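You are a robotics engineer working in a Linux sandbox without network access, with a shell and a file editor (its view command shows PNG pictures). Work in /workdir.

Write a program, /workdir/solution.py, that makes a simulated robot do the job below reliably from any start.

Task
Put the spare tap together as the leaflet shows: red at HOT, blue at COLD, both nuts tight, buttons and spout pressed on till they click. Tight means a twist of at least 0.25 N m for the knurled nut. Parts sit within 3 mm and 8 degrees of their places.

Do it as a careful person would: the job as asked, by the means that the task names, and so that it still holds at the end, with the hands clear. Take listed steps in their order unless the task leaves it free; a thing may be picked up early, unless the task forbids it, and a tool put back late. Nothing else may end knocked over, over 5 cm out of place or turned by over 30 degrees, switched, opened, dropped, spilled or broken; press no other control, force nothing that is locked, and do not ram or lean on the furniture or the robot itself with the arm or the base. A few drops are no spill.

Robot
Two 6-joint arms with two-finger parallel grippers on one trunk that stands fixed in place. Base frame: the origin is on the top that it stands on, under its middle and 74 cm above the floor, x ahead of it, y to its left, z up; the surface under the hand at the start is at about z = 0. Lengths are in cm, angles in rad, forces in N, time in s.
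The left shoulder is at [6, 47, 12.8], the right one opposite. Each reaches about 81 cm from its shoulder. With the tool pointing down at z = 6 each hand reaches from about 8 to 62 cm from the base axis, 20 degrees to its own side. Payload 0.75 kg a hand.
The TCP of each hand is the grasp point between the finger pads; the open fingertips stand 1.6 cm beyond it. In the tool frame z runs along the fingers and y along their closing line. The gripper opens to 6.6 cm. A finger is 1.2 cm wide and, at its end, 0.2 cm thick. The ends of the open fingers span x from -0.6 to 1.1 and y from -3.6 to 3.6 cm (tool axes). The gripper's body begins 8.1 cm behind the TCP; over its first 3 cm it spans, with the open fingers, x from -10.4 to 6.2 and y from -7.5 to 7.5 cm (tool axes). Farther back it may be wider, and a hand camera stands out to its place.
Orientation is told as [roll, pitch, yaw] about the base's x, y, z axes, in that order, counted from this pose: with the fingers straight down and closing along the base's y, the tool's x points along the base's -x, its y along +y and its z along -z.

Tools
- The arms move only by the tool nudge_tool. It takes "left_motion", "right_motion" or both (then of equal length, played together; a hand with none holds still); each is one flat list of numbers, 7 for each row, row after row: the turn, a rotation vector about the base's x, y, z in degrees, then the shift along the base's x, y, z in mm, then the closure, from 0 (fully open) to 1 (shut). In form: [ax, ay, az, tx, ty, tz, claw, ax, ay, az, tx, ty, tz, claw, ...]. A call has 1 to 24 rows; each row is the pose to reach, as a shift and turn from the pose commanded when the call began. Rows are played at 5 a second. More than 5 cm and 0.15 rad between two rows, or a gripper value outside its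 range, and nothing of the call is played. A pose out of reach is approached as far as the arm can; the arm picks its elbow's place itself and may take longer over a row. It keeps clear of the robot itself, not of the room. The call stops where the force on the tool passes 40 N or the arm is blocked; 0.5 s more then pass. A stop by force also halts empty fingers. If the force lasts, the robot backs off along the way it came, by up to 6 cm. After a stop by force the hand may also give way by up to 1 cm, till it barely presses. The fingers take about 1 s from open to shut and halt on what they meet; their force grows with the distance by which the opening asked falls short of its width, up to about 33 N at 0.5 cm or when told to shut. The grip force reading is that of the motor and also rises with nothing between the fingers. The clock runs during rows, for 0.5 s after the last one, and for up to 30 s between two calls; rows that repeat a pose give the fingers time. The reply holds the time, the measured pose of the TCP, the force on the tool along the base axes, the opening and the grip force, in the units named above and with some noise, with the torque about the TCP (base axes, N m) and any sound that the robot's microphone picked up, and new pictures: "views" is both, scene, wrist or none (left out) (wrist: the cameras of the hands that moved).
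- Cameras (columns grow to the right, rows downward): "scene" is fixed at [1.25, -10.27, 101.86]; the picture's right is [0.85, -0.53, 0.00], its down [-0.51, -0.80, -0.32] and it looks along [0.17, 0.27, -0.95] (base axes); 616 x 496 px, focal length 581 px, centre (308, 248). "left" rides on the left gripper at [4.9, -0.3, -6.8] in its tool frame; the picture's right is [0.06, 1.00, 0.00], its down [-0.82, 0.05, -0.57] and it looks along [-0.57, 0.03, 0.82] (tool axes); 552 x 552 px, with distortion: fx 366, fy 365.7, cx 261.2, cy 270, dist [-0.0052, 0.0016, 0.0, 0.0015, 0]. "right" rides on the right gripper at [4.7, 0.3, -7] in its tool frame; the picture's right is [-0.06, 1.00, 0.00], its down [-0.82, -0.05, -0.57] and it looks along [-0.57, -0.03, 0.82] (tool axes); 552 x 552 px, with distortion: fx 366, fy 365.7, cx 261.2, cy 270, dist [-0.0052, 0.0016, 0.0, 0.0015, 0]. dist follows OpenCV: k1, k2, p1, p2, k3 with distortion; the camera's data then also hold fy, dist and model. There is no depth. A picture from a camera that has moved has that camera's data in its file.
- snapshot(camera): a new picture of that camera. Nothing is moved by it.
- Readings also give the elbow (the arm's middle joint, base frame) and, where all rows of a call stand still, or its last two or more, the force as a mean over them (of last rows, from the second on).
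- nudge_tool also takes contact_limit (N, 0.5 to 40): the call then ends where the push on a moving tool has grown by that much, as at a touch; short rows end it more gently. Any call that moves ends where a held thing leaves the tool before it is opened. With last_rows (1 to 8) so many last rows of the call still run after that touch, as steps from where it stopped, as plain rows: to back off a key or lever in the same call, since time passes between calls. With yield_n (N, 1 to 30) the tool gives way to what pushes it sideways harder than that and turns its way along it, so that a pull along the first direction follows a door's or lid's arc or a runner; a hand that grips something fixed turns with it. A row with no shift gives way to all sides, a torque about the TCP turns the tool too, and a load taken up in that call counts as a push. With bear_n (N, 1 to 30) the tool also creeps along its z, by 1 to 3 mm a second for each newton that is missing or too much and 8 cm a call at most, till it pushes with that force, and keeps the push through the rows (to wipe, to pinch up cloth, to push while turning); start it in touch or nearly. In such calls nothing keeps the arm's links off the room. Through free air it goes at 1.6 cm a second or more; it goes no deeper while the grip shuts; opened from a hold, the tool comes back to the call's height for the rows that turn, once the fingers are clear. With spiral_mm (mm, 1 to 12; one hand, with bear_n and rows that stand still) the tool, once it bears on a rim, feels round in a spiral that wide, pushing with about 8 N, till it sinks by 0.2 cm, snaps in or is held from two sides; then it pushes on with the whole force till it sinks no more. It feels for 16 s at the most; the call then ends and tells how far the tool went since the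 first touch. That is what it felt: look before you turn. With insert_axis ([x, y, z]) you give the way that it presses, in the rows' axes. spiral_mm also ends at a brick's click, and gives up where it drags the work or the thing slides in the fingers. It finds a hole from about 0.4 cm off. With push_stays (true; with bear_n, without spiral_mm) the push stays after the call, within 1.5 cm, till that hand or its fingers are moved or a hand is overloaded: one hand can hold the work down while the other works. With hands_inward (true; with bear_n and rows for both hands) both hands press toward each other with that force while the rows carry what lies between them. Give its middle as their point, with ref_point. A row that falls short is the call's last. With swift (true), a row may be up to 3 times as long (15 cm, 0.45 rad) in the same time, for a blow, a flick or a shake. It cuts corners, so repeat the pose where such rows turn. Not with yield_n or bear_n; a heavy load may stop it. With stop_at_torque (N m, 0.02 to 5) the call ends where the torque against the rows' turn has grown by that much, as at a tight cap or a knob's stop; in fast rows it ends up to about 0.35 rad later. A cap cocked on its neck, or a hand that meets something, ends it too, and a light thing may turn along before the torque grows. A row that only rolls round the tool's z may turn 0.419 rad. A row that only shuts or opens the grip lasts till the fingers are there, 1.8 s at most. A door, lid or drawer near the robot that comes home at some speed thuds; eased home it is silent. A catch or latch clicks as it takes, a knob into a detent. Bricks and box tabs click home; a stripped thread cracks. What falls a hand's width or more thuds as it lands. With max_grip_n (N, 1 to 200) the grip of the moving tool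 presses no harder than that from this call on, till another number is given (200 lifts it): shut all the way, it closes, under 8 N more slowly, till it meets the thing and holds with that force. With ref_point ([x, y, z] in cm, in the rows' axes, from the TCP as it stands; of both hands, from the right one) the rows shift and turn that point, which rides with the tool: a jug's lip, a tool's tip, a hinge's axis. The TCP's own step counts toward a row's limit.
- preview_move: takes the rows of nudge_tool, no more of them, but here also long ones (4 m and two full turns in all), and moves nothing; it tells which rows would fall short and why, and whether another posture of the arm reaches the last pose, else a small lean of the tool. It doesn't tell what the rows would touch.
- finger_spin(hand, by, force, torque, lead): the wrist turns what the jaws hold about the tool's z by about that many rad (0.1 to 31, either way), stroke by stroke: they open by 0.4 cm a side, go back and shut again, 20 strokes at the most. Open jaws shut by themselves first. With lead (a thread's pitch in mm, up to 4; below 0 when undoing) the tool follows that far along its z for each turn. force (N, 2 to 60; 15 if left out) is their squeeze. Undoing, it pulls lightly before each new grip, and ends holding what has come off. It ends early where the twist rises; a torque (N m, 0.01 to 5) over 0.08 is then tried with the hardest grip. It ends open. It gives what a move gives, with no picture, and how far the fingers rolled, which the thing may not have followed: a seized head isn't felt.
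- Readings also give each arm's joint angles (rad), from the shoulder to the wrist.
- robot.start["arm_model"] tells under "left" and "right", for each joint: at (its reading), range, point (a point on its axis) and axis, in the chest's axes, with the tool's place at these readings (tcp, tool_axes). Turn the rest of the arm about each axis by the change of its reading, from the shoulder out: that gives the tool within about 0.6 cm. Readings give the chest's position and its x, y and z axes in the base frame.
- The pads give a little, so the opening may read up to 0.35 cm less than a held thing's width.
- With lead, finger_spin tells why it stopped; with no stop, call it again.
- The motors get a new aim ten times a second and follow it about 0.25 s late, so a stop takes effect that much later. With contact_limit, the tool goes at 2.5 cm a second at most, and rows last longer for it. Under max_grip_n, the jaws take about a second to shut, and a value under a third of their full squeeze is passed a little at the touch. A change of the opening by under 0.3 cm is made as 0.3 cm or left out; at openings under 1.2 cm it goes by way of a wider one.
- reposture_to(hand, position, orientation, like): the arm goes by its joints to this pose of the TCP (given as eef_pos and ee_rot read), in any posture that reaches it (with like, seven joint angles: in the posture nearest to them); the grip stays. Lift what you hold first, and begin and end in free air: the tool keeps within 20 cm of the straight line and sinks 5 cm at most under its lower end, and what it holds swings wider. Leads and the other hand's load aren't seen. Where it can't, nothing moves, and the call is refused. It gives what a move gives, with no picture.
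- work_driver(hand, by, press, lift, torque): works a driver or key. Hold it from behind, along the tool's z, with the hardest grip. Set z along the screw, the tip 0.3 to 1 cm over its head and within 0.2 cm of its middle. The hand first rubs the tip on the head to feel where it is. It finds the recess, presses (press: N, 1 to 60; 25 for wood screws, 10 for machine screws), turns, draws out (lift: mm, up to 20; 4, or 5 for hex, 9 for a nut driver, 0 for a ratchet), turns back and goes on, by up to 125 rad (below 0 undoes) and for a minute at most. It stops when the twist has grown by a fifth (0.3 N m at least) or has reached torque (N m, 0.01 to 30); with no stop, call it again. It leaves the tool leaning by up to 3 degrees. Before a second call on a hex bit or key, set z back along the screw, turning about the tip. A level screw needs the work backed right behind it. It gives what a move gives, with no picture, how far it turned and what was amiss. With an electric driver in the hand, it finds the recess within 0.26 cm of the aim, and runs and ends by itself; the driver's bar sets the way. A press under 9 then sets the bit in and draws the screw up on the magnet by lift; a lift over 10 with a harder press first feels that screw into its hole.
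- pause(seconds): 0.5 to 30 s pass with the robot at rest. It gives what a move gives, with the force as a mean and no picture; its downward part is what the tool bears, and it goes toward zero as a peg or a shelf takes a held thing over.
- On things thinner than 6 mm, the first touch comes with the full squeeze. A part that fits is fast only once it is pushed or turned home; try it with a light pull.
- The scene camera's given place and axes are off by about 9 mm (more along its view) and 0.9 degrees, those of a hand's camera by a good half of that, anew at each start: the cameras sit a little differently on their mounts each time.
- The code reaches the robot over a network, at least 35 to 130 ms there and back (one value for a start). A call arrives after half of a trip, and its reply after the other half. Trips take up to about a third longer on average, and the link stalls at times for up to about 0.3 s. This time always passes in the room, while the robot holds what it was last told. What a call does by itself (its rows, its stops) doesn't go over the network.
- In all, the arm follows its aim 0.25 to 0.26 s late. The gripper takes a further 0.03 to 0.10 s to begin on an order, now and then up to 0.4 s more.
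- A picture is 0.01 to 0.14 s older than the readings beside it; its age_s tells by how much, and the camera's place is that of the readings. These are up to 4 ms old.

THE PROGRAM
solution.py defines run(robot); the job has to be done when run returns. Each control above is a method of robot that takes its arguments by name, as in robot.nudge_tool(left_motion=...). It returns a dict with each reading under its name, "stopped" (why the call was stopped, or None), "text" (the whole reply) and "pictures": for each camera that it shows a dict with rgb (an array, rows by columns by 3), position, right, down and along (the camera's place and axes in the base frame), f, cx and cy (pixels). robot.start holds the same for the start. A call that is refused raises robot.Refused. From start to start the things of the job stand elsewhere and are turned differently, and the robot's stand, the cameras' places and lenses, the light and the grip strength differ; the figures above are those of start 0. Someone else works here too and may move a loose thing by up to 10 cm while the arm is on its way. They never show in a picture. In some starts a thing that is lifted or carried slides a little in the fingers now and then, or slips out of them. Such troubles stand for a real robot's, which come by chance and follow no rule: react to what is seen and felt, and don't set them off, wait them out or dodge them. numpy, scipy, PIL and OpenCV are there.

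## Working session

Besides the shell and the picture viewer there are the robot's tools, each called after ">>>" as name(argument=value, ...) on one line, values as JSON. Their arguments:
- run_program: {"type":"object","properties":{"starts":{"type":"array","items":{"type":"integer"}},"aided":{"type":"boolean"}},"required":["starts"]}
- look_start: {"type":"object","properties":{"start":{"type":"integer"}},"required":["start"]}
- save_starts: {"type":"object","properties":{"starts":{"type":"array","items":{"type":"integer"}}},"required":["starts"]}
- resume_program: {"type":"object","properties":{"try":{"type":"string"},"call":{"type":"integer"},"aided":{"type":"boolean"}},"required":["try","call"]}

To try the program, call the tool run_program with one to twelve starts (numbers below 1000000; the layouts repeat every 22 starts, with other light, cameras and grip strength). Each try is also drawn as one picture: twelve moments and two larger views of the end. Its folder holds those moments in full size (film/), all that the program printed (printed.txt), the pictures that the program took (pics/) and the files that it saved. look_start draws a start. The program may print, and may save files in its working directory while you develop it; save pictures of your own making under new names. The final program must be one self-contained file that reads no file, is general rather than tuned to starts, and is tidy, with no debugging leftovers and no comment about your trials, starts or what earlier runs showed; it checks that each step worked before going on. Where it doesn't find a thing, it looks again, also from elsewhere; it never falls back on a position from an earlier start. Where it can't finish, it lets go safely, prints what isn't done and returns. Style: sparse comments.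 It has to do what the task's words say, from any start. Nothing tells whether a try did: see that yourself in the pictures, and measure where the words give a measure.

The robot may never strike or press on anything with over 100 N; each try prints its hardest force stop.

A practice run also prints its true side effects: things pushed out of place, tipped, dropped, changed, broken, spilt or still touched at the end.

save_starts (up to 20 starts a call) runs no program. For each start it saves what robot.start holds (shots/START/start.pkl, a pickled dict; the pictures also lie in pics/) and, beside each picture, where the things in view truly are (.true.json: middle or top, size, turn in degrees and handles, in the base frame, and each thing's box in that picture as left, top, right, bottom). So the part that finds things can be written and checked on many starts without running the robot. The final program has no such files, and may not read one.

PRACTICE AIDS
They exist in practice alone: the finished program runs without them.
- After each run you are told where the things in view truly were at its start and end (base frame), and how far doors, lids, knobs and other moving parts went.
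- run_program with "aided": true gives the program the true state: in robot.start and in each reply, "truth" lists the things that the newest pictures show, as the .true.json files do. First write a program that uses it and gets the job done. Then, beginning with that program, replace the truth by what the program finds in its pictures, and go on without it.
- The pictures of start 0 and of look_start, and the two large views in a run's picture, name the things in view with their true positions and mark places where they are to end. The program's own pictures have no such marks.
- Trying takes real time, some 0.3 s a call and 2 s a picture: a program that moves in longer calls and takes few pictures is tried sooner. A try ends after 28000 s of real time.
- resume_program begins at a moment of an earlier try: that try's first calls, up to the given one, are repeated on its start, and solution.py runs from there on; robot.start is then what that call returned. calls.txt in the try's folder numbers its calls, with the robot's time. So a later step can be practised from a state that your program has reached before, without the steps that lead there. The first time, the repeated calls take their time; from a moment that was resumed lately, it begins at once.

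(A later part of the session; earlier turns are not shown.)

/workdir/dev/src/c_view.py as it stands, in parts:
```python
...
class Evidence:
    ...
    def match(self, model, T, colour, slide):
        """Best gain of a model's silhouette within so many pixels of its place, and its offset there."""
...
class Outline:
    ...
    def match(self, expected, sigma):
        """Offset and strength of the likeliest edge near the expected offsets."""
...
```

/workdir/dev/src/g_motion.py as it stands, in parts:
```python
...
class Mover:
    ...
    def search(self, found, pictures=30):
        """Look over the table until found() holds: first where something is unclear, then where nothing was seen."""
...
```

```bash
cd /workdir; sed -n 216,400p dev/src/i_job.py; cat dev/hooks.py; cat dev/build.py; ls dev; cat dev/mk.sh dev/lg.sh dev/raw.sh dev/ck.py
```

```text
    def insert(self, arm, home, side):
        thing = arm.held
        kind, rise = thing.kind, ENTRY[thing.kind] - LEVEL[thing.kind]

        def tool(height, nudge=(0, 0)):
            return self.tool_for(arm, self.deck.pose() @ home @ pose((*nudge, height)))

        def height():
            return (inv(self.deck.pose() @ home) @ thing.pose())[2, 3]

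        aside = unit(tool(0)[:3, 0] * [1, 1, 0])
        options = [shifted(tool(rise + h), aside * d) for h, d in ((3, 4), (2, 3), (3, 0), (2, 0))]
        cloud, obstacles = self.cloud(arm), self.world.obstacles()
        self.travel(arm, next((T for T in options if arm.slack(T) > 0 and self.room(arm, arm.solve(T), cloud, obstacles) > 1.5),
                              tool(rise + 1.2)))
        self.look_holding(arm)
        if arm.slack(tool(0)) < -0.05:
            raise Trouble("the " + kind.name + " has turned in the fingers")
        arm.glide(tool(rise + 1.2))
        above, clicks = rise, arm.clicks
        for nudge in NUDGES:
            arm.glide(tool(above + 0.5, nudge), 1.0)
            self.look_holding(arm)
            arm.settle(tool(above + 0.3, nudge), thing.local[:3, 3], side=0.035, height=0.15, degrees=0.6, tries=8)
            note("entry", kind.name, untwist(inv(self.deck.pose() @ home) @ thing.pose()) * [10, 10, 10, 57, 57, 57])  #D
            arm.lower(tool(0, nudge), 7 if kind is NUT else 10, 2.0)
            note("lowered", kind.name, untwist(inv(self.deck.pose() @ home) @ thing.pose()) * [10, 10, 10, 57, 57, 57], arm.force)  #D
            self.look_holding(arm)
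            if height() < SEATED.get(kind, 0.27):
                break
            above = min(height() + 0.2, rise)
        else:
            raise Trouble("the " + kind.name + " does not go on")
        thing.clicked = arm.clicks > clicks
        self.placed[kind, side] = thing
        self.release(arm, self.deck, self.deck.pose() @ home @ pose(height() * EZ * (kind in SEATED)), spread([0.05, 0.05, 0.05], 1.0))
        self.withdraw(arm, 7)
        self.look(arm)
        note("placed", kind.name, thing.seen_in is self.last_view, untwist(inv(home) @ thing.local) * [10, 10, 10, 57, 57, 57])  #D

    def stance(self, thing, point, tip, leans, gap, cost):
        """The best arm and tool pose that bring a tip of the tool to a point from above."""
        planner, grip, options = Planner(self, thing), Grip((0, 0, 0), gap, 0, 0, 0, 0), []
        for arm, lean in itertools.product(self.arms, leans):
            axis = unit(np.cross(point - arm.chain.shoulder, EZ))
            for yaw in range(0, 360, 10):
                T = pose(point) @ turn(axis, lean) @ turn(EZ, yaw) @ pose(R=DOWN) @ pose(-np.array(tip))
                options.append((cost(arm, T) + 0.6 * lean + (arm in self.parked), arm, T))
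        least, best = np.inf, None
        for price, arm, T in sorted(options, key=lambda o: o[0]):
            if price < least and price + planner.strain(arm, T, grip) < least:
                least, best = price + planner.strain(arm, T, grip), (arm, T)
        if best is None:
            raise Trouble("the " + thing.kind.name + " is out of reach")
        return best

    def wring(self, arm):
        """Turn on in small steps till the twist is well over what makes a nut tight. Returns the twist borne."""
        twists = [0.0]
        while len(twists) < (20 if max(twists) > 0.14 else 6) and arm.aim[5] < arm.chain.high[5] - 0.04:
            arm.play([arm.aim + [0, 0, 0, 0, 0, 0.025]] * 2)
            twists.append(arm.twist)
            if min(twists[-2:]) > 1.6 * TIGHT:
                break
        note("twists", twists, arm.gap)  #D
        return max(map(min, zip(twists, twists[1:])), default=0.0)

    def stroke(self, arm):
        """Turn the gripped nut as far as the wrist goes. Returns the most twist that it bore, if it met a stop."""
        while arm.q[5] < arm.chain.high[5] - 0.3:
            by = min(arm.chain.high[5] - 0.15 - arm.q[5], 2.8)
            goal = arm.solve(shifted(arm.pose(), -0.03 * by * EZ))
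            goal[[0, 3, 5]] = arm.q[[0, 3, 5]] + [0, 0, by]
            try:
                arm.follow([goal], stop_at_torque=0.17)
            except Trouble:
                if "torque" not in str(arm.reply["stopped"]):
                    raise
            note("turned", "%.2f" % arm.q[5], arm.twist, (inv(self.deck.pose()) @ arm.pose())[:3, 3], arm.force, arm.gap)  #D
            if arm.reply["stopped"] or arm.twist > 0.17:
                borne = self.wring(arm)
                if borne > 0.17:
                    return borne
        return 0.0

    def tighten(self, nut, side):
        point, tip = apply(self.deck.pose(), (0, side * SEAT_SPACING, 5.95)), np.array([0.05, 0, PINCH[2]])
        arm, T = self.stance(nut, point, tip, (0, 1.5, 3, 4.5, 6, 8), 5.4, lambda a, T: 3 * abs(a.solve(T)[5] + 2.75))
        T = inv(self.deck.pose()) @ T
        arm.claw = 1 - 5.4 / FULL_GAP
        self.travel(arm, backed(self.deck.pose() @ T, 5.5))
        self.look(arm, False)
        arm.glide(backed(self.deck.pose() @ T, 0.4))
        firm = 0
        for count in range(9):
            goal = shifted(self.deck.pose() @ T, -0.1 * min(count, 3) * EZ)
            arm.settle(goal, tip, side=0.06, height=0.1, degrees=1.5, tries=9)
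            arm.set_gap(0, rows=7)
            note("nut grip", arm.gap, (inv(self.deck.pose()) @ arm.pose())[:3, 3])  #D
            if abs(arm.gap - 3.9) > 0.3:
                raise Trouble("the nut was not gripped")
            twist = self.stroke(arm)
            if twist:
                arm.play([arm.aim - [0, 0, 0, 0, 0, 0.02]])
            arm.set_gap(5.4)
            firm += (twist > 1.15 * TIGHT) + (twist > 1.4 * TIGHT)
            if firm > 1:
                break
            arm.follow([arm.solve(goal)])
        else:
            raise Trouble("the nut does not get tight")
        nut.attach(self.deck, self.deck.pose() @ standing(0, side * SEAT_SPACING, 0, NUT_HOME), spread(0.03, 0.3))
        self.withdraw(arm, 7)

    def press(self, thing):
        """Push a part home with the closed fingertips."""
        top, tip = thing.model.pieces[thing.kind is SPOUT][5][:, 2].max(), np.array([0.35, 0, 1.6])
        arm, T = self.stance(thing, apply(thing.pose(), top * EZ), tip, (0, 6, 12, 20, 30, 40), 0, lambda a, T: 0)
        T, clicks = inv(self.deck.pose()) @ T, arm.clicks
        arm.claw = 0.4
        self.travel(arm, shifted(self.deck.pose() @ T, 2.5 * EZ))
        self.look(arm, False)
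        arm.set_gap(0, rows=6)
        arm.glide(shifted(self.deck.pose() @ T, 0.7 * EZ))
        arm.settle(shifted(self.deck.pose() @ T, 0.5 * EZ), tip, side=0.1, height=0.2, degrees=2, tries=3)
        left = arm.lower(self.deck.pose() @ T, 30, 5.0, 0.3)
        note("pressed", thing.kind.name, "left %.2f" % left, arm.force, arm.clicks - clicks)  #D
        thing.clicked = arm.clicks > clicks
        arm.relax()
        arm.glide(shifted(arm.pose(), 2.5 * EZ), 1.0)
        if not thing.clicked:
            raise Trouble("the " + thing.kind.name + " did not click")

    def fit_part(self, kind, side):
        if (kind, side) not in self.placed:
            self.insert(*self.bring(kind, side), side)
        thing = self.placed[kind, side]
        if kind is NUT:
            self.tighten(thing, side)
        elif kind in (*BUTTONS, SPOUT) and not thing.clicked:
            self.press(thing)
        thing.fixed = True

    def survey(self):
        self.find_deck()
        self.search(lambda: all(len(self.world.find(kind)) >= kind.count for kind in ON_TABLE))


HOT, COLD, MIDDLE = 1, -1, 0
STEPS = [(RED_CARTRIDGE, HOT), (BLUE_CARTRIDGE, COLD), (NUT, HOT), (NUT, COLD), (COVER, HOT), (COVER, COLD),
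         (HANDLE, HOT), (HANDLE, COLD), (RED_BUTTON, HOT), (BLUE_BUTTON, COLD), (FLANGE, MIDDLE), (SPOUT, MIDDLE)]


def run(robot):
    robot = Recorder(robot)  #D
    job, todo = Job(robot), list(STEPS)
    resumed, first = restore(robot)  #D
    if resumed: job, todo = resumed, todo[first:]; job.survey = lambda: job.__dict__.pop("survey"); job.__dict__.setdefault("hot_on_left", 1)  #D
    try:
        job.persist(3, job.survey)
        while todo:
            checkpoint(job, 12 - len(todo))  #D
            if 12 - len(todo) >= int(open("/workdir/dev/N").read()): break  #D
            kind, end = todo[0]
            job.persist(8, job.fit_part, kind, end if job.hot_on_left >= 0 else -end)
            todo.pop(0)
    except Trouble as trouble:
        note("GAVE UP", trouble)  #D
        where = {HOT: " at HOT", COLD: " at COLD", MIDDLE: ""}
        print(f"Stopped because {trouble}. Not done:", ", ".join(kind.name + where[end] for kind, end in todo))
    for arm in sorted(job.arms, key=lambda a: a in job.parked):
        try:
            job.persist(3, job.stand_clear, arm)
        except Trouble as trouble:
            print(f"The {arm.hand} hand is not clear: {trouble}.")
    note("cpu", _time.process_time())  #D

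import time as _time, pickle as _pickle, os as _os
np.set_printoptions(linewidth=250, suppress=True, precision=2)
_LOG = open("log.txt", "w"); _ST = open("states.pkl", "wb"); _N = [0, 0]
def note(*a, level=1):
    print("" if level == 1 else "~", "%d" % _N[0], *a, file=_LOG, flush=True)
def show(world, view, arm):
    im = np.ascontiguousarray((255 * (np.clip(view.rgb[..., ::-1], 0, 255) / 255.) ** .7).astype("uint8"))
    bodies = world.bodies(arm)
    for k, (m, T) in enumerate(bodies):
        if view.inside(view.project(apply(T, m.corners)), -20).any():
            o = Outline(view, m, T, bodies[:k] + bodies[k + 1:], 1)
            for p in o.uv: im[int(round(p[1])), int(round(p[0]))] = (0, 255, 0) if world.things[k].seen_in is view else (255, 0, 255)
    _pickle.dump(dict(call=_N[0], hand=arm.hand, gap=arm.gap, mount=arm.mount, balance=arm.balance, camera=arm.camera(), truth=arm.reply.get("truth"), things=[(t.kind.name, T, t.seen_in is view, type(t.parent).__name__) for t, (m, T) in zip(world.things, bodies)]), _ST); _ST.flush()
    im = im[::-1, ::-1].copy(); cv2.putText(im, "%d %s" % (_N[0], arm.hand[0]), (4, 18), 0, .6, (0, 255, 255), 2)
    _os.makedirs("an", exist_ok=True); cv2.imwrite("an/%04d.jpg" % _N[0], im, [1, 88])
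class Recorder:
    def __init__(self, robot):
        self.r, self.start, self.Refused = robot, robot.start, robot.Refused
        self.f = open("calls.pkl", "wb"); self.dump("start", {}, robot.start)
    def dump(self, name, kw, o):
        o = dict(o); o["pictures"] = {k: {a: b for a, b in p.items() if a != "rgb"} for k, p in o.get("pictures", {}).items()}
        _pickle.dump((name, kw, o), self.f); self.f.flush()
    def __getattr__(self, name):
        def call(**kw):
            _N[0] += 1
            try: o = getattr(self.r, name)(**kw)
            except self.Refused as e: note("REFUSED", name, e); raise
            self.dump(name, kw, o)
            extra = [l for l in o["text"].split("\n") if not l.startswith(("t:", "left_", "right_", "chest ", "stops so far", "left joints allow", "right joints allow"))]
            if extra and name != "snapshot": note("TEXT", name, extra)
            return o
        return call
class _P(_pickle.Pickler):
    def persistent_id(self, o):
        if isinstance(o, Recorder): return ("robot",)
        if isinstance(o, Kind): return ("kind", o.name)
        if isinstance(o, Model): return ("model", next(k.name for k in _kinds() if k.model is o))
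        if isinstance(o, View) and o is not self.keep: return ("none",)
class _U(_pickle.Unpickler):
    def persistent_load(self, p):
        if p[0] == "robot": return self.robot
        if p[0] == "none": return None
        k = next(k for k in _kinds() if k.name == p[1]); return k if p[0] == "kind" else k.model
    def find_class(self, m, n):
        return globals()[n] if n in globals() and not m.startswith(("numpy", "builtins", "scipy", "copyreg")) else super().find_class(m, n)
def _kinds(): return [v for v in globals().values() if isinstance(v, Kind)]
def checkpoint(job, tag):
    import sys, types
    name = Kind.__module__
    if name not in sys.modules or not hasattr(sys.modules[name], "Kind"):
        sys.modules.setdefault(name, types.ModuleType(name)).__dict__.update({k: v for k, v in globals().items() if isinstance(v, type)})
    replies = [a.reply for a in job.arms]; view = job.last_view
    for a in job.arms: a.reply = {k: v for k, v in a.reply.items() if k != "pictures"}
    import copy
    job.last_view = copy.copy(view); job.last_view.rgb = job.last_view.maps = job.last_view.looks = job.last_view.yellow = job.last_view.red = job.last_view.light = None
    _os.makedirs("ck", exist_ok=True)
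    with open("ck/%d.pkl" % _N[0], "wb") as f:
        p = _P(f); p.keep = job.last_view; p.dump((job, tag, _N[0]))
    job.last_view = view
    for a, r in zip(job.arms, replies): a.reply = r
    note("CHECKPOINT", tag)
def restore(robot):
    if robot.start["t"] < 1: return None, None
    with open(open("/workdir/dev/CK").read().strip(), "rb") as f:
        u = _U(f); u.robot = robot; job, tag, _N[0] = u.load()
    return job, tag
def truth(reply, *names):
    return [(t["name"], t["centre"], t["yaw"], t["tilt"]) for t in reply.get("truth", []) if any(n in t["name"] for n in names)]
import glob,sys,re
final='final' in sys.argv; extra=[a for a in sys.argv[1:] if a.endswith('.py')]
out=''
for f in sorted(glob.glob('/workdir/dev/src/*.py')):
    out+=open(f).read()
    if f.endswith('a_geom.py') and not final: out+=open('/workdir/dev/hooks.py').read()
for e in extra: out+='\n\n'+open(e).read()
if final: out=''.join(l for l in out.splitlines(True) if not l.rstrip().endswith('#D'))
compile(out,'solution.py','exec'); open('/workdir/solution.py','w').write(out); print(len(out.splitlines()),'lines')
CK
N
an.py
ba.py
build.py
ck.py
data1.py
deckobs.pkl
ed.py
exp2.py
explib.py
fit_spout.py
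fit_stands.py
hooks.py
jl.py
kin.py
layouts.json
lg.sh
lib.py
mk.sh
mock.py
models_dev.py
mont.py
raw.sh
score.py
self.pkl
spout.pkl
src
stat.py
t1.py
t2.py
t3.py
t4.py
t5.py
t6.py
t7.py
t8.py
t9.py
x_nut.py
x_self.py
x_survey.py
#!/bin/bash
for l in "$@"; do (timeout 550 python /workdir/dev/mock.py $l 2>&1 | tail -8) & if (( ++i % 2 == 0 )); then wait; fi; done; wait
for l in "$@"; do echo "== $l"; grep -v '^~' /tmp/mock$l/log.txt | grep -E "${PAT:-plan|TROUBLE|GAVE|twists|pressed|remove}" | cut -c1-170; done
#!/bin/bash
# usage: lg.sh RUNPREFIX [from] [to]
for d in /workdir/runs/$1*; do echo "== $d"; grep -v '^~' $d/log.txt | awk -v a=${2:-0} -v b=${3:-99999} '$1>=a && $1<=b' | grep -E "${PAT:-TROUBLE|GAVE|twists|pressed|remove|TEXT|refind|REFUSED}" | sed -e 's/np.float64//g' -e 's/the commanded pose is now the measured one//' -e 's/(the readings are from after the stop)//' -e 's/  */ /g' | cut -c1-${W:-200}; tail -4 $d/printed.txt; done
#!/bin/bash
# raw.sh RUN from to [keep-pattern]
awk -v a=$2 -v b=$3 '($1=="~"?$2:$1)>=a && ($1=="~"?$2:$1)<=b' /workdir/runs/$1/log.txt | grep -E "${4:-^ |lower |saw}" | grep -vE "^ [0-9]+ +no fit leaf" | sed 's/  */ /g' | cut -c1-${W:-170}
import sys,os,runpy,types,pickle,glob
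os.makedirs('/tmp/ckw',exist_ok=True); os.chdir('/tmp/ckw')
M=types.ModuleType('solution'); sys.modules['solution']=M; exec(open('/workdir/solution.py').read(),M.__dict__); globals().update({k:v for k,v in M.__dict__.items() if not k.startswith('__')})
def load(p):
    with open(p,'rb') as f:
        u=_U(f); u.robot=None; return u.load()[0]
def cks(r): return sorted(glob.glob(f'/workdir/runs/{r}/ck/*.pkl'),key=lambda p:int(os.path.basename(p)[:-4]))
```

```bash
cd /workdir; cat dev/mock.py; ls runs; nproc; free -g; cat dev/an.py dev/ed.py
```

```text
# crude stand-in for the robot, only to catch logic errors before a real try
import sys,os,json,pickle,runpy,time
lay=int(sys.argv[1]); d=f'/tmp/mock{lay}'; os.system(f'rm -rf {d}'); os.makedirs(d); os.chdir(d)
S=runpy.run_path('/workdir/solution.py'); globals().update({k:v for k,v in S.items() if not k.startswith('__')})
L=json.load(open('/workdir/dev/layouts.json'))[str(lay)]; rng=np.random.default_rng(lay)
KN={'red cartridge':RED_CARTRIDGE,'blue cartridge':BLUE_CARTRIDGE,'valve cover':COVER,'square handle':HANDLE,'knurled nut':NUT,'red button':RED_BUTTON,'blue button':BLUE_BUTTON,'spout flange':FLANGE,'tap spout':SPOUT,'cartridge stand':CARTRIDGE_STAND,'spout stand':SPOUT_STAND,'leaflet':LEAFLET}
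B=[]; dk=(35,-10)
for t in L:
    k=KN[t['name']]; x,y,z=t['centre']
    if k is CARTRIDGE_STAND: dk=(x+13.5,y-7)
    if k is SPOUT:
        R=turn(EZ,t['yaw']+90)@(turn(EX,-90 if t['yaw']>0 else 90) if t['tilt']>45 else turn(EY,-t['tilt'])); T=pose((x,y,z))@R@pose(-k.model.centre)
    else: T=standing(x,y,t['yaw']+(90 if k is LEAFLET else 0))
    B.append([k,T])
B.append([DECK,standing(*dk)])
COL={BRASS:(170,140,70),WHITE:(200,195,185),RED:(170,50,50),BLUE:(40,80,160),WOOD:(165,120,85),DARK:(45,43,40),HOLE:(60,50,30)}
class R:
    class Refused(Exception): pass
    def __init__(s):
        s.st=pickle.load(open(f'/workdir/shots/{lay}/start.pkl','rb')); s.A={}
        for h in('left','right'):
            c=Chain(s.st,h); T=pose(s.st[h+'_eef_pos'],Rotation.from_euler('xyz',s.st[h+'_ee_rot']).as_matrix()@DOWN); p=s.st['pictures'][h]
            s.A[h]=dict(c=c,q=c.joints(T),cmd=T,gap=6.6,off=rng.normal(0,[.01,.015,.015,.03,.03,.03]),M=inv(T)@View(p,(0,0)).told,held=None,F=0,dM=pose(rng.normal(0,.25,3)),snd='',turns=0)
        s.start=s.st
    def true(s,a): return a['c'].tool(a['q']+a['off'])
    def reply(s,stopped=None,**extra):
        o=dict(stopped=stopped,text='t: 0',pictures={},**extra)
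        for h,a in s.A.items():
            T=a['c'].tool(a['q']); o[h+'_eef_pos']=list(T[:3,3].round(2)); o[h+'_ee_rot']=list(Rotation.from_matrix(T[:3,:3]@DOWN).as_euler('xyz').round(3)); o[h+'_finger_gap']=a['gap']; o[h+'_force']=[0,0,a['F']]; o[h+'_moment']=[0,0,0.4*(a['turns']>17)]; o[h+'_joint angles']=[0]*7; o[h+'_finger_force']=0
            o['text']+=a['snd']; a['snd']=''
        return o
    def floor(s,b):
        k,T=b; p=T[:3,3]-[*dk,0]
        if abs(p[0])<1 and min(abs(p[1]-y) for y in(-10,0,10))<1 and k in S.get('LEVEL',{}): return S['LEVEL'][k]-T[2,3]
        return -apply(T,k.model.corners)[:,2].min()
    def drive(s,a,T,claw):
        aim=a['c'].joints(T); assert (aim>a['c'].low-.02).all() and (aim<a['c'].high+.02).all(),aim
        hi=np.array([4,40,13,4,6,7])*1e-3; lo=np.array([-4,0,0,-5,-8,-6])*1e-3; q=np.clip(a['q'],aim+lo,aim+hi); a['turns']=(a['turns']+max(q[5]-a['q'][5],0)*bool(a['held'] and a['held'][0][0] is NUT)) if s.true(a)[2,3]<9 else 0; a['q']=q+(q!=a['q'])*rng.normal(0,.0007,6); a['cmd']=T; a['F']=0
        if a['held']:
            b,rel=a['held']; b[1]=s.true(a)@rel; up=s.floor(b)
            if up>0: a['q']=a['c'].joints(shifted(a['c'].tool(a['q']),up*EZ)); b[1]=s.true(a)@rel; a['F']=up*12; a['snd']='\nsound: a click'*(b[0] in(SPOUT,*BUTTONS))
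        if claw is None: return
        want=6.6*(1-claw)
        if a['held'] and want>a['gap']: b=a['held'][0]; b[1]=shifted(b[1],s.floor(b)*EZ); a['held']=None
        if not a['held']:
            W=s.true(a); line=apply(W,PINCH+np.linspace(-a['gap']/2,a['gap']/2,67)[:,None]*EY)
            for b in sorted(B,key=lambda b:-b[0].size):
                ins=b[0].model.clearance(apply(inv(b[1]),line))<0
                if b[0].loose and ins.any() and np.ptp(np.flatnonzero(ins))*a['gap']/66>want: a['gap']=np.ptp(np.flatnonzero(ins))*a['gap']/66; a['held']=(b,inv(W)@b[1]); break
            else: a['gap']=want
    def nudge_tool(s,left_motion=None,right_motion=None,**kw):
        for h,m in(('left',left_motion),('right',right_motion)):
            if m:
                a=s.A[h]; C=P=a['cmd']; m=np.reshape(m,(-1,7)); assert len(m)<=24
                for r in m:
                    T=pose(C[:3,3]+r[3:6]/10,rot(rad(r[:3]))@C[:3,:3]); assert distance(T,P)<5 and angle(T,P)<8.59,(distance(T,P),angle(T,P)); P=T; s.drive(a,T,r[6])
        return s.snapshot('left' if left_motion else 'right') if kw.get('views')=='wrist' else s.reply()
    def reposture_to(s,hand,position,orientation,like=None):
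        s.drive(s.A[hand],pose(position,Rotation.from_euler('xyz',orientation).as_matrix()@DOWN),None); return s.reply()
    def pause(s,seconds): return s.reply()
    def finger_spin(s,hand,**kw): return s.reply('the twist rose',strokes=3)
    def snapshot(s,camera):
        a=s.A[camera]; p=dict(s.st['pictures'][camera]); told=a['c'].tool(a['q'])@a['M']
        p.update(position=told[:3,3],right=told[:3,0],down=told[:3,1],along=told[:3,2]); v=View(p,(0,0)); base=inv(s.true(a)@a['dM']@a['M'])
        im=np.zeros((1104,1104,3),'uint8'); im[:]=(85,102,115); items=[]
        for k,T in B:
            for pc in k.model.pieces:
                m=Model(); m.pieces=[pc]; items.append((apply(T,pc[5])[:,2].max()-30*(k is LEAFLET),m,base@T))
            m=Model(); m.holes=k.model.holes; items.append((apply(T,k.model.corners)[:,2].max()+.001,m,base@T))
        items.append((99,finger_model(a['gap']),base@s.true(a)))
        for z,m,T in sorted(items,key=lambda i:i[0]):
            for poly,mat in v.outlines(m,T):
                if not m.holes or T[2,3]>3: cv2.fillConvexPoly(im,np.round((poly*2+.5-.5*unit(poly-poly.mean(0)))*8).astype('i4'),tuple(float(c*(.85+.15*(z%1))) for c in COL[mat]),shift=3)
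        p['rgb']=cv2.resize(im,(552,552),interpolation=cv2.INTER_AREA); o=s.reply(); o['pictures']={camera:p}; return o
t=time.time(); S['run'](R()); print('mock',lay,'%.0f s'%(time.time()-t))
003_start2
004_start0
005_start0
006_start0
007_start13
007_start17
007_start24
007_start5
008_start10
008_start17
008_start18
008_start4
009_start10
009_start17
009_start18
010_start10
010_start17
011_start0
011_start4
012_start0
012_start15
012_start8
012_start9
013_start4
014_start4
015_start15
015_start4
015_start9
016_start4
017_start44
017_start45
017_start46
017_start47
017_start49
017_start50
017_start51
017_start52
017_start54
017_start55
017_start56
017_start57
018_start49
2
               total        used        free      shared  buff/cache   available
Mem:               3           0           3           0           0           3
Swap:              0           0           0
import sys,glob,cv2
sys.path.insert(0,'/workdir/dev'); from mont import mont
r=sorted(glob.glob('/workdir/runs/*%s'%sys.argv[1]))[-1] if not sys.argv[1].startswith('/') else sys.argv[1]
a,b=int(sys.argv[2]),int(sys.argv[3]); fs=[f for f in sorted(glob.glob(r+'/an/*.jpg')) if a<=int(f[-8:-4])<=b]
n=len(fs); cols=3 if n<=6 else 4 if n<=12 else 5; s=552 if n<=6 else 420 if n<=12 else 340
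mont([cv2.resize(cv2.imread(f),(s,s),interpolation=cv2.INTER_AREA) for f in fs[:20]],min(cols,n),'/workdir/pics/m1.png'); print(r,n)
def sub(f,a,b,n=1):
    p='/workdir/dev/src/'+f; s=open(p).read(); assert s.count(a)>=1,(f,a); assert n!=1 or s.count(a)==1,(f,a,s.count(a)); open(p,'w').write(s.replace(a,b))
def between(f,a,b,new):
    p='/workdir/dev/src/'+f; s=open(p).read(); assert s.count(a)==1,(f,a,s.count(a)); i=s.index(a); j=s.index(b,i+1) if b else len(s); open(p,'w').write(s[:i]+new+s[j:])
```

View /workdir/start0/pics/000_scene.png

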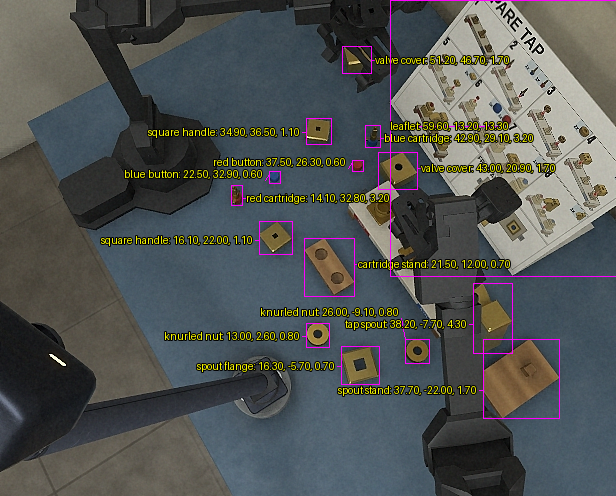

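```bash
cd /workdir; python dev/build.py; cat > dev/st2.py <<'E'
import sys,glob,re,collections
import numpy as np
np.set_printoptions(linewidth=200,suppress=True,precision=1)
C=collections.defaultdict(list); lag=collections.defaultdict(list)
num=lambda s:[float(x) for x in re.findall(r'-?\d+\.?\d*(?:e-?\d+)?',s)]
for d in sorted(glob.glob('/workdir/runs/%s*'%sys.argv[1])):
    kind=None; phase='carry'
    for l in open(d+'/log.txt'):
        l=l.replace('np.float64','')
        m=re.match(r' (\d+) pick (.*?) (left|right) ',l)
        if m: kind=m[2]; phase='carry'
        if re.match(r' \d+ entry',l): phase='entry'
        if re.match(r' \d+ lowered',l): phase='lowered'
        m=re.match(r' (\d+) held (True|False)',l)
        if m: C[kind,phase].append((m[2]=='True',d[-2:]+':'+m[1])); phase='carry'
        m=re.match(r' (\d+) placed (.*?) (True|False)',l)
        if m: C[m[2],'placed'].append((m[3]=='True',d[-2:]+':'+m[1]))
        m=re.search(r'(left|right) adjust .*want \[(.*?)\] got \[(.*?)\] lag \[(.*?)\]',l)
        if m:
            w,g,la=(np.array(num(m[i])) for i in (2,3,4))
            for j in range(6):
                if w[j] and abs(g[j])>1.5 and g[j]*w[j]>0: lag[j,int(w[j]>0)].append(la[j])
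for k in sorted(C): print(k,len(C[k]),[w for s,w in C[k] if not s])
for k in sorted(lag): print(k,len(lag[k]),np.percentile(lag[k],[0,1,5,25,50,75,95,99,100]))
E
python dev/st2.py 017
```

```text
1994 lines
('blue button', 'carry') 20 []
('blue button', 'lowered') 9 []
('blue button', 'placed') 9 []
('blue cartridge', 'carry') 24 ['44:115', '44:118']
('blue cartridge', 'lowered') 11 ['44:139']
('blue cartridge', 'placed') 11 ['44:144', '55:112']
('cover', 'carry') 83 []
('cover', 'lowered') 54 ['45:351', '50:366', '57:376']
('cover', 'placed') 20 []
('flange', 'carry') 18 ['55:658', '55:661', '55:737']
('flange', 'lowered') 7 []
('flange', 'placed') 7 []
('handle', 'carry') 43 []
('handle', 'lowered') 22 []
('handle', 'placed') 19 []
('nut', 'carry') 95 ['52:267']
('nut', 'lowered') 65 ['52:265']
('nut', 'placed') 21 []
('red button', 'carry') 18 []
('red button', 'lowered') 9 []
('red button', 'placed') 9 []
('red cartridge', 'carry') 79 ['46:204', '46:229', '46:257', '46:273', '46:445', '46:528', '46:621', '46:695']
('red cartridge', 'lowered') 59 ['46:220', '46:242', '46:255', '46:282', '46:336', '46:524', '46:590', '47:73']
('red cartridge', 'placed') 11 ['47:78', '49:75', '51:64', '55:73']
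('spout', 'carry') 27 ['56:635', '56:655', '57:1139', '57:1142']
('spout', 'lowered') 8 ['56:633', '56:653', '56:674']
('spout', 'placed') 4 []
(0, 0) 79 [-2.1 -0.7  0.3  2.3  3.5  4.8  7.4  8.2  9. ]
(0, 1) 51 [-19.8 -16.8 -13.5  -6.6  -4.3  -2.3   2.    3.    3.6]
(1, 0) 183 [ 20.6  21.6  30.3  39.   45.5  50.7  59.4  76.8 114.7]
(1, 1) 320 [-43.6 -35.1  -5.9   0.7   3.5   5.8  10.1  13.5  17.3]
(2, 0) 354 [-30.9  -3.3   3.4  10.1  14.7  18.4  25.8  31.3  36.4]
(2, 1) 432 [-48.6 -31.5 -19.2  -5.4  -0.3   4.3  11.4  19.   43.3]
(3, 0) 654 [-19.8  -7.7  -3.3  -0.    1.9   4.5  12.2  24.   32. ]
(3, 1) 640 [-45.4 -19.1  -9.7  -4.3  -2.3  -0.    3.4   8.8  22.9]
(4, 0) 853 [-27.8 -13.4  -5.9   0.1   3.7   7.1  13.6  36.2  62.1]
(4, 1) 531 [-26.8 -22.2 -15.7  -8.4  -4.8  -1.6   3.9  16.2  28.1]
(5, 0) 648 [-21.4 -10.5  -4.1  -0.4   2.3   4.7   9.1  15.7  30.5]
(5, 1) 637 [-35.7 -27.2 -14.8  -5.5  -2.6  -0.1   3.9   7.2  19. ]
```

```bash
cd /workdir; for s in 45 47 51 57 50; do echo == $s; grep -E "^ [0-9]+ (entry|lowered) (nut|cover)" runs/017_start$s/log.txt | sed 's/  */ /g' | cut -c1-120; done | head -150
```

```text
== 45
 135 entry nut [-0.33 -0.67 55.46 -0.35 0.02 0.15]
 149 lowered nut [0.03 0.41 1.12 0.16 0.18 0.22] [ 1.6 -1.8 12.5]
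 235 entry nut [ 0.07 0.04 55.96 0.39 0.17 -0.18]
 249 lowered nut [ 0.4 0.1 0.16 -0.03 -0.11 -0.25] [ 0.5 0.9 12.4]
 332 entry cover [ 0.08 0.17 68.8 -0.96 -0.43 -0. ]
 350 lowered cover [0.73 0.92 1.28 0.08 0.13 0.37] [ 0.7 -1.5 15.4]
 408 entry cover [-1.14 1.03 69.45 0.19 -0.05 0.39]
 427 lowered cover [-0.07 0.26 0.54 0.15 0.09 -0.46] [-1.4 0.5 15.7]
== 47
 161 entry nut [-0.09 0.32 54.94 -0.43 -0.39 0.14]
 175 lowered nut [-0.34 -0.26 -0.57 0.44 -0.11 -0.21] [ 0.7 -1.2 12.9]
 263 entry nut [ 0.06 -0.78 53.16 0.28 -0.01 -0.24]
 278 lowered nut [-0.16 -0.3 0.71 0.43 -0.09 -0.21] [ 1.9 0.7 14.6]
 362 entry cover [-0.28 -0.27 72.26 0.36 -0.15 -0.16]
 381 lowered cover [ 1.12 -0.71 -0.09 -0.02 -0.35 0.14] [-1. 2.9 15.1]
 446 entry cover [-0.73 -0.16 70.43 -0.89 -0.08 0.14]
 465 lowered cover [ 0.45 0.52 1. -0.22 0.04 0.05] [-0.1 -1.1 17.1]
== 51
 127 entry nut [-0.01 -0.23 53.75 -0. -0.3 0.1 ]
 140 lowered nut [-0.52 0.17 1.49 0.18 0.12 0.06] [1.8 0.6 9.1]
 234 entry nut [ 0.35 0.09 55.48 -0.08 -0.58 0.11]
 249 lowered nut [-0.07 0.47 -0.18 0.18 0.26 -0.17] [ 0.9 1.4 14.6]
 348 entry cover [-0.54 -0.54 69.89 0.95 -0.76 0.09]
 366 lowered cover [-0.53 -0.43 0.6 -0.04 0.06 -0.24] [ 0.9 0.5 17.7]
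 393 entry cover [-0.12 -0.21 71.36 0.18 0.49 0.05]
 414 lowered cover [-0.77 0.14 0.54 0.01 0.78 0.03] [-0.1 3.1 17.1]
== 57
 134 entry nut [-0.13 -0.11 54.09 -0.34 -0.03 0.02]
 148 lowered nut [ 0.03 0.62 -0.08 0.07 -0.34 0.1 ] [-1.4 1.3 15.1]
 247 entry nut [-0.13 -0.08 55.23 0.65 -0.01 -0.04]
 261 lowered nut [ 0.83 -0.22 -0.05 -0.23 0.07 -0.08] [ 1. 2.9 13.9]
 359 entry cover [ 0.07 -0.12 70.88 1.6 -0.97 0. ]
 367 lowered cover [-5.24 -5.12 37.77 -0.66 -0.97 1.33] [ 0.1 -0.8 15.8]
 373 entry cover [ 0.16 -0.28 43.24 0.46 0.06 -0.13]
 375 lowered cover [-3.55 -4.44 29.5 -1.25 -0.07 1.25] [ 5.2 -5.8 9.3]
 380 entry cover [ 0.81 -0.13 33.9 0.25 -0.01 0.33]
 381 lowered cover [-3.3 -2.79 23.23 -0.49 0.16 0.64] [ 7.2 -6.9 7.6]
 392 entry cover [ 0.47 1.11 27.54 0.41 0.41 -0. ]
 400 lowered cover [-1.08 -2.39 4.88 -0.73 -0.95 0.73] [ 5.8 -10.9 13.8]
 406 entry cover [ 0.37 0.73 11.19 0.45 0.24 0.01]
 407 lowered cover [-0.28 -1.22 6.31 -0.2 -0.96 0.82] [ 8.2 -11.3 15.1]
 418 entry cover [-0.26 -1.04 11.98 0.22 0.53 -0.08]
 419 lowered cover [-0.9 -1.53 7.56 -0.32 -0.89 0.82] [ 9.4 -12. 16.2]
 436 entry cover [-0.69 1.23 69.06 -0.01 0.16 -0.13]
 445 lowered cover [-6.83 7.8 40.16 0.92 1.6 -0.06] [ 0.8 -0.1 13.5]
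 456 entry cover [ 0.24 -1.32 44.9 0.77 0.5 -0.14]
 462 lowered cover [-3.38 3.44 24.91 0.88 1.18 0.02] [ 7.5 -4.9 11.6]
 470 entry cover [ 0.59 0.09 27.58 -0.1 0.46 0.04]
 476 lowered cover [-2.99 2.74 9.2 -0.25 0.52 0.12] [ 9. -9.3 12.1]
 486 entry cover [-0.84 -0.23 13.82 0.3 0.19 -0.23]
 487 lowered cover [-2.32 2.41 8.81 0.09 0.07 0.25] [13.5 -9.9 13.3]
 496 entry cover [ 0.2 0.87 13.7 0.55 0.44 -0.02]
 497 lowered cover [-2.51 2.31 8.66 0.28 0.84 0.2 ] [ 12.3 -10.3 14.2]
 505 entry cover [ 0.09 -0.91 14.01 -0.73 0.13 0.14]
 506 lowered cover [-1.78 1.75 7.95 -0.52 0.42 0.53] [14.5 -9.8 16.1]
 523 entry cover [-1.22 -0.73 71.56 0.69 -0.33 -0.31]
 531 lowered cover [-8.92 -8.8 39.58 -1.25 1.02 0.14] [-0.9 -1. 16.5]
 534 entry cover [-0.38 0.34 43.21 -0.42 0.1 0.3 ]
 536 lowered cover [-4.84 -4.76 29.54 -1.3 0.89 -0.08] [ 5.4 -12. 11.2]
 541 entry cover [ 0.77 0.39 34.2 0.2 -0.35 0.17]
 543 lowered cover [-3.53 -2.93 21.68 -0.3 0.28 -0.05] [ 6.9 -12.8 9.5]
 549 entry cover [-0.78 0.19 26.4 -0.51 0.58 0.03]
 554 lowered cover [-3.5 -2.8 8.61 -0.4 0.66 -0.19] [ 9. -11.4 9.5]
 558 entry cover [-0.07 0.92 12.39 -0.3 0.51 0.28]
 559 lowered cover [-2.11 -1.4 7.48 -0.18 0.52 -0.09] [ 6.5 -12.7 15.3]
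 567 entry cover [-0.21 -0.78 11.77 -1. 0.37 0.51]
 568 lowered cover [-2.69 -1.76 8.19 -0.15 0.81 -0.24] [ 9.6 -13.8 16.5]
 585 entry cover [ 0.29 -0.02 70.33 0.34 -2.02 -0.34]
 593 lowered cover [-7.47 -5.2 37.71 -0.12 0.43 -0.29] [ 0.2 -3. 16.1]
 600 entry cover [-0.29 -0.18 43.19 -0.59 0.45 0.25]
 603 lowered cover [-4.82 -3.6 29.32 -1.19 1.35 -0.28] [ 3. -8.3 8.5]
 611 entry cover [ 0.97 -0.16 33.16 -0.12 0.7 0.11]
 620 lowered cover [-3.78 -1.46 8.5 0.14 1.12 -0.54] [ 3.4 -8.3 13.4]
 624 entry cover [-0.87 0.19 14.02 -0.4 -0.03 0.14]
 625 lowered cover [-2.67 -1.48 8.83 0.11 0.27 -0.55] [ 4.9 -13.1 10.8]
 630 entry cover [ 0.17 0.66 14.99 -0.61 -0.02 0.21]
 631 lowered cover [-2.75 -1.56 8.84 -0.51 0.5 -0.23] [ 4.4 -10.6 10.2]
 642 entry cover [ 0.74 -1.16 13.08 -1.33 0.24 0.45]
 643 lowered cover [-2.35 -2.03 8.38 -0.41 0.66 -0.27] [ 10.3 -14.8 15.1]
 657 entry cover [-0.01 0.21 70.11 -0.55 -2.07 0.25]
 665 lowered cover [-8.28 7.45 39.36 0.32 0.84 -0.02] [ 3.4 -0.9 15.8]
 676 entry cover [ 0.62 -0.15 42.23 -0.23 0.39 0.27]
 679 lowered cover [-4.96 4.27 30.22 0.2 1.47 -0.01] [10.9 -4.6 13.2]
 690 entry cover [ 1.89 -0.33 35.28 0.05 0.4 0.17]
 694 lowered cover [-3.67 3.25 22.72 0.18 1.25 -0.11] [ 7.6 -4.7 11.9]
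 705 entry cover [-1.05 0.7 27.25 1.68 0.5 -0.58]
 710 lowered cover [-3.56 2.99 9.45 0.92 1.04 0.14] [ 11.9 -10.4 7.9]
 721 entry cover [ 0.55 -0.3 13.94 -0.42 0.54 0.14]
 722 lowered cover [-2.59 1.89 8.67 -0.87 1.21 0.65] [ 13.3 -10.8 15. ]
 725 entry cover [-0.22 -0.63 14.51 0.37 0.73 -0.18]
 726 lowered cover [-2.49 2.51 8.75 -0.07 1. 0.62] [ 15.1 -10.6 13.8]
 744 entry cover [-0.2 -1.89 70.85 -0.93 -0.45 1.09]
 751 lowered cover [ 2.29 -9.59 39.83 -1.94 -0.33 1.06] [-1.8 -0.2 8.7]
 758 entry cover [-0.32 -0.12 44.06 -0.53 -0.82 0.23]
 763 lowered cover [ 3.61 -4.24 29.91 -0.99 -0.47 -0.4 ] [ 1.5 -4.2 9.1]
 774 entry cover [ 0.83 -0.53 35.41 -1.08 -0.04 0.52]
 776 lowered cover [ 3.07 -3.49 25.62 -1.33 -0.08 -0. ] [ 2.8 -8.1 9.2]
 782 entry cover [-1.09 0.13 32.45 -0.3 -0.88 0.24]
 794 lowered cover [ 0.19 -0.52 0.85 0.18 0.87 -0.44] [ 4.3 -8.3 16.2]
 829 entry cover [-0.29 -0.1 69.9 -0.19 0.5 0.04]
 849 lowered cover [-0.39 -0.64 0.53 -0.46 0.45 0.13] [ 0.5 -0.9 16.7]
== 50
 143 entry nut [-0.04 -0.08 55.28 0.5 -0.59 0.1 ]
 158 lowered nut [ 0.72 0.07 -0.28 -0.12 -0.18 0.14] [-1.8 3.8 16.8]
 244 entry nut [ 0.13 -0.22 54.97 -0.47 -0.26 -0.03]
 259 lowered nut [ 0.67 0.18 0.55 0.02 -0.31 -0.41] [ 0.4 -3.6 16.1]
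 347 entry cover [ 0.02 0.07 69.68 0.25 0.1 -0.01]
 365 lowered cover [ 0.26 -0.48 0.15 -0.34 -0.31 -0.4 ] [-0.1 2.3 22.3]
 397 entry cover [ 0.03 0.16 70.14 0.1 -0.13 0.15]
 415 lowered cover [-0.35 0.2 0.4 0.19 0.39 0.02] [-0.6 -0.4 17.7]
```

```bash
cd /workdir; W=200 dev/raw.sh 017_start57 330 376 "^ |lower |adjust"; python dev/an.py 017_start57 340 402
```

```text
~ 336 left adjust [ 5.16 1.79 9.95 0.8 -0.81 1. ] want [ 0. 0. -33.22 23.47 34.41 -23.1 ] got [-0.21 1.14 -9.03 4.49 1.58 -1.58] lag [ 1.89 5.91 20.61 2.7 -6.1 2.49] [-3.3 4.3 -0.5]
~ 337 left adjust [ 2.96 2.69 7.97 0.85 -0.38 1. ] want [ 0. 0. -26.21 19.42 34.79 -21.73] got [ -0.67 1.43 -24.08 11.06 25.76 -8.72] lag [ 1.22 7.35 15.49 0.04 -5.28 8.69] [-6.3 6.8 0.3]
~ 338 left adjust [ 0.59 2.27 1.82 0.28 -0.11 0.73] want [ 0. 0. -5.44 9.84 12.5 -14.3 ] got [ 0.22 1.39 -4.85 11.29 9.94 -13.64] lag [ 1.44 8.73 15.43 4. -5.13 5.44] [-6.5 6. 0.1]
~ 340 left adjust [ 4.26 1.51 5.01 0.76 -0.46 -0.75] want [ 0. -9.75 0. 19.85 -4.57 5.94] got [ -0.49 -5.53 3.28 19.15 -33.7 30.04] lag [ 1.36 48.57 1.82 2.87 7.75 -4.24] [ 3.7 -2.7 -1.7]
~ 341 left adjust [-3.02 3.33 3. 1.36 1.76 1.36] want [ 0. -6.06 0. 1.83 25.23 -23.74] got [ -0.37 -6.85 1.12 -0.21 25.18 -23.13] lag [ 1. 46.47 2.93 1.04 -4.42 5.86] [ 3.4 -3.3 -2.3]
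~ 342 left adjust [ 0.72 0.22 -0.1 0.64 0.92 0.05] want [ 0. 0. 0. 3.06 0. -2.9 ] got [ 0. -0.49 -0.52 -0. 1.01 0.01] lag [ 1. 45.98 2.41 -1.42 -3.41 8.59] [ 5.2 -4.3 -0.6]
~ 343 left adjust [ 0.72 0.22 -0.5 0.64 0.92 0.05] want [ 0. 0. 0. 3.07 0. -2.89] got [-0.61 -0.68 0.23 6.63 0.88 -9.72] lag [ 0.39 45.3 2.64 3.06 -2.52 0.89] [ 2.8 -3.2 -1.6]
 343 pick cover left [-0.4 0.74 -0.79 1.16 -0.29 -0.34] [ 2.8 -3.2 -1.6]
 344 gap 5.13 31.2
 349 held True [ 0.3 0.11 0.3 -1.09 0.51 0.17] 5.13
 352 held True [ 0.35 0.11 0.26 -1.2 0.73 0.15] 5.13
~ 353 left adjust [ 5.83 -4.39 8.72 -0.9 -0.73 0.04] want [ 0. -18.37 0. 6.13 -28.23 -1.53] got [ -0.37 -18.5 -0.83 1.49 -37.27 1.22] lag [ 1.45 39.53 7.05 -2.65 7.44 5.68] [ 2.5 -3.6 -2.4]
~ 354 left adjust [-0.54 2.42 0.62 1.44 1.5 0.11] want [ 0. 0. 0. 5.25 9.86 -3.07] got [-0.71 -2.2 1.11 3.49 3.47 -1.48] lag [ 0.74 37.33 8.15 -3.02 -10.78 6.45] [ 3.4 -4. -1.1]
~ 355 left adjust [-0.16 1.29 0.02 1.21 1.55 0.11] want [ 0. 0. 0. 3.11 5.2 -2.55] got [ 0.56 -0.37 1.2 2.3 0.03 -5.94] lag [ 1.3 36.96 9.35 -3.3 -14.04 2.58] [ 5.1 -6.1 -2. ]
~ 356 left adjust [-0.47 0.52 0.22 1.09 1.6 -0.23] want [0. 0. 0. 0. 3.68 3.96] got [ 0.76 -1.02 -0. -1.08 8.13 19.08] lag [ 2.05 35.93 9.35 -4.38 -8.04 3.64] [ 1.3 -1.1 -3. ]
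~ 357 left adjust [ 0.64 -0.91 -0.2 0.83 1.31 0.81] want [ 0. 0. 0. 0. -4.29 -14.11] got [ -0.2 -0.15 -0.54 1.19 -12.04 -9.64] lag [ 1.85 35.79 8.81 -3.19 2.41 8.07] [ 2.1 -2. -1.5]
~ 358 left adjust [-1.43 1.16 -0.47 1.32 1.83 0.27] want [ 0. 0. 0. 0. 8.42 -5.44] got [ 0.14 -0.37 0.01 0.29 8.15 -4.8 ] lag [ 2. 35.42 8.82 -2.9 -9.64 7.37] [ 2.1 -3.1 -2.5]
~ 359 left adjust [-0.25 -0.33 -0.59 0.98 1.54 -0. ] want [-0.93 0. 0. 0. 0. -1.03] got [-1.67 -0.18 0.96 0.83 -1.43 -1.87] lag [ 3.25 35.24 9.78 -2.06 -11.07 6.34] [ 1.9 -3. -0.8]
 359 entry cover [ 0.07 -0.12 70.88 1.6 -0.97 0. ]
~ 360 left lower 0.40 of 7.09 [-0.59 0.78 5.59] F [ 0.4 -0.8 1. ] gap 5.13
~ 361 left lower 0.80 of 7.09 [-0.59 0.81 5.14] F [ 0.9 -1.9 1. ] gap 5.13
~ 362 left lower 1.20 of 7.09 [-0.65 0.79 4.8 ] F [ 1.5 -0.9 0.2] gap 5.13
~ 363 left lower 1.60 of 7.09 [-0.57 0.77 4.32] F [ 0.7 -0.6 0.3] gap 5.13
~ 364 left lower 2.00 of 7.09 [-0.61 0.77 3.95] F [ 0.3 -0.6 3.7] gap 5.13
~ 365 left lower 2.40 of 7.09 [-0.53 0.72 3.92] F [ 0. -0.1 10.6] gap 5.13
~ 366 left lower 2.65 of 7.09 [-0.49 0.67 3.89] F [-0.8 -0.9 13.8] gap 5.13
~ 367 left lower 2.90 of 7.09 [-0.47 0.58 3.78] F [ 0.1 -0.8 15.8] gap 5.15
 367 lowered cover [-5.24 -5.12 37.77 -0.66 -0.97 1.33] [ 0.1 -0.8 15.8]
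 368 held True [ 0.21 0.14 -0.15 -1.33 -3.02 -0.27] 5.13
 370 no fit nut vis 0.90 bare 0.00 q 0.42 n 9 d 27
 370 held True [ 0.51 0.18 -0.23 -2.02 -3.13 -0.57] 5.13
~ 371 left adjust [-0.19 -1.6 0.56 -0.18 0.34 -0.62] want [-2.79 0. -3.25 0. 0. 8.5 ] got [-0.16 -0.22 -0.42 -1.37 -0.58 12.15] lag [ 6.9 7.01 18.09 -6.1 -8.46 2.75] [-2.9 3.8 -2.9]
~ 372 left adjust [-0.12 -1.13 0.37 -0.06 0.29 0.06] want [-1.91 0. -2.38 0. 0. -2.52] got [-0.78 0.49 -1.81 0.79 0.66 0.09] lag [ 7. 7.51 17.81 -5.31 -7.8 9.21] [-2.2 2.6 -2.4]
~ 373 left adjust [-0.25 -0.73 0.07 -0.06 0.34 0.12] want [-1.54 0. -1.14 0. 0. -3.19] got [-3.01 -0.08 -0.58 1.38 -0.54 -3.26] lag [ 5.19 7.42 18.2 -3.93 -8.33 8.35] [-2.6 3.7 -1.6]
 373 entry cover [ 0.16 -0.28 43.24 0.46 0.06 -0.13]
~ 374 left lower 0.40 of 4.32 [-0.42 0.4 3.03] F [ 2.3 -4.4 4.7] gap 5.13
~ 375 left lower 0.65 of 4.32 [-0.37 0.36 2.95] F [ 5.2 -5.8 9.3] gap 5.13
 375 lowered cover [-3.55 -4.44 29.5 -1.25 -0.07 1.25] [ 5.2 -5.8 9.3]
 376 no fit cover vis 1.00 bare 0.00 q 0.40 n 44 d 10
 376 refind 0.4743480740822947 47.38198914142988
 376 held False [ 0.51 0.18 -0.23 -2.02 -3.13 -0.57] 5.13
/workdir/runs/017_start57 9
```

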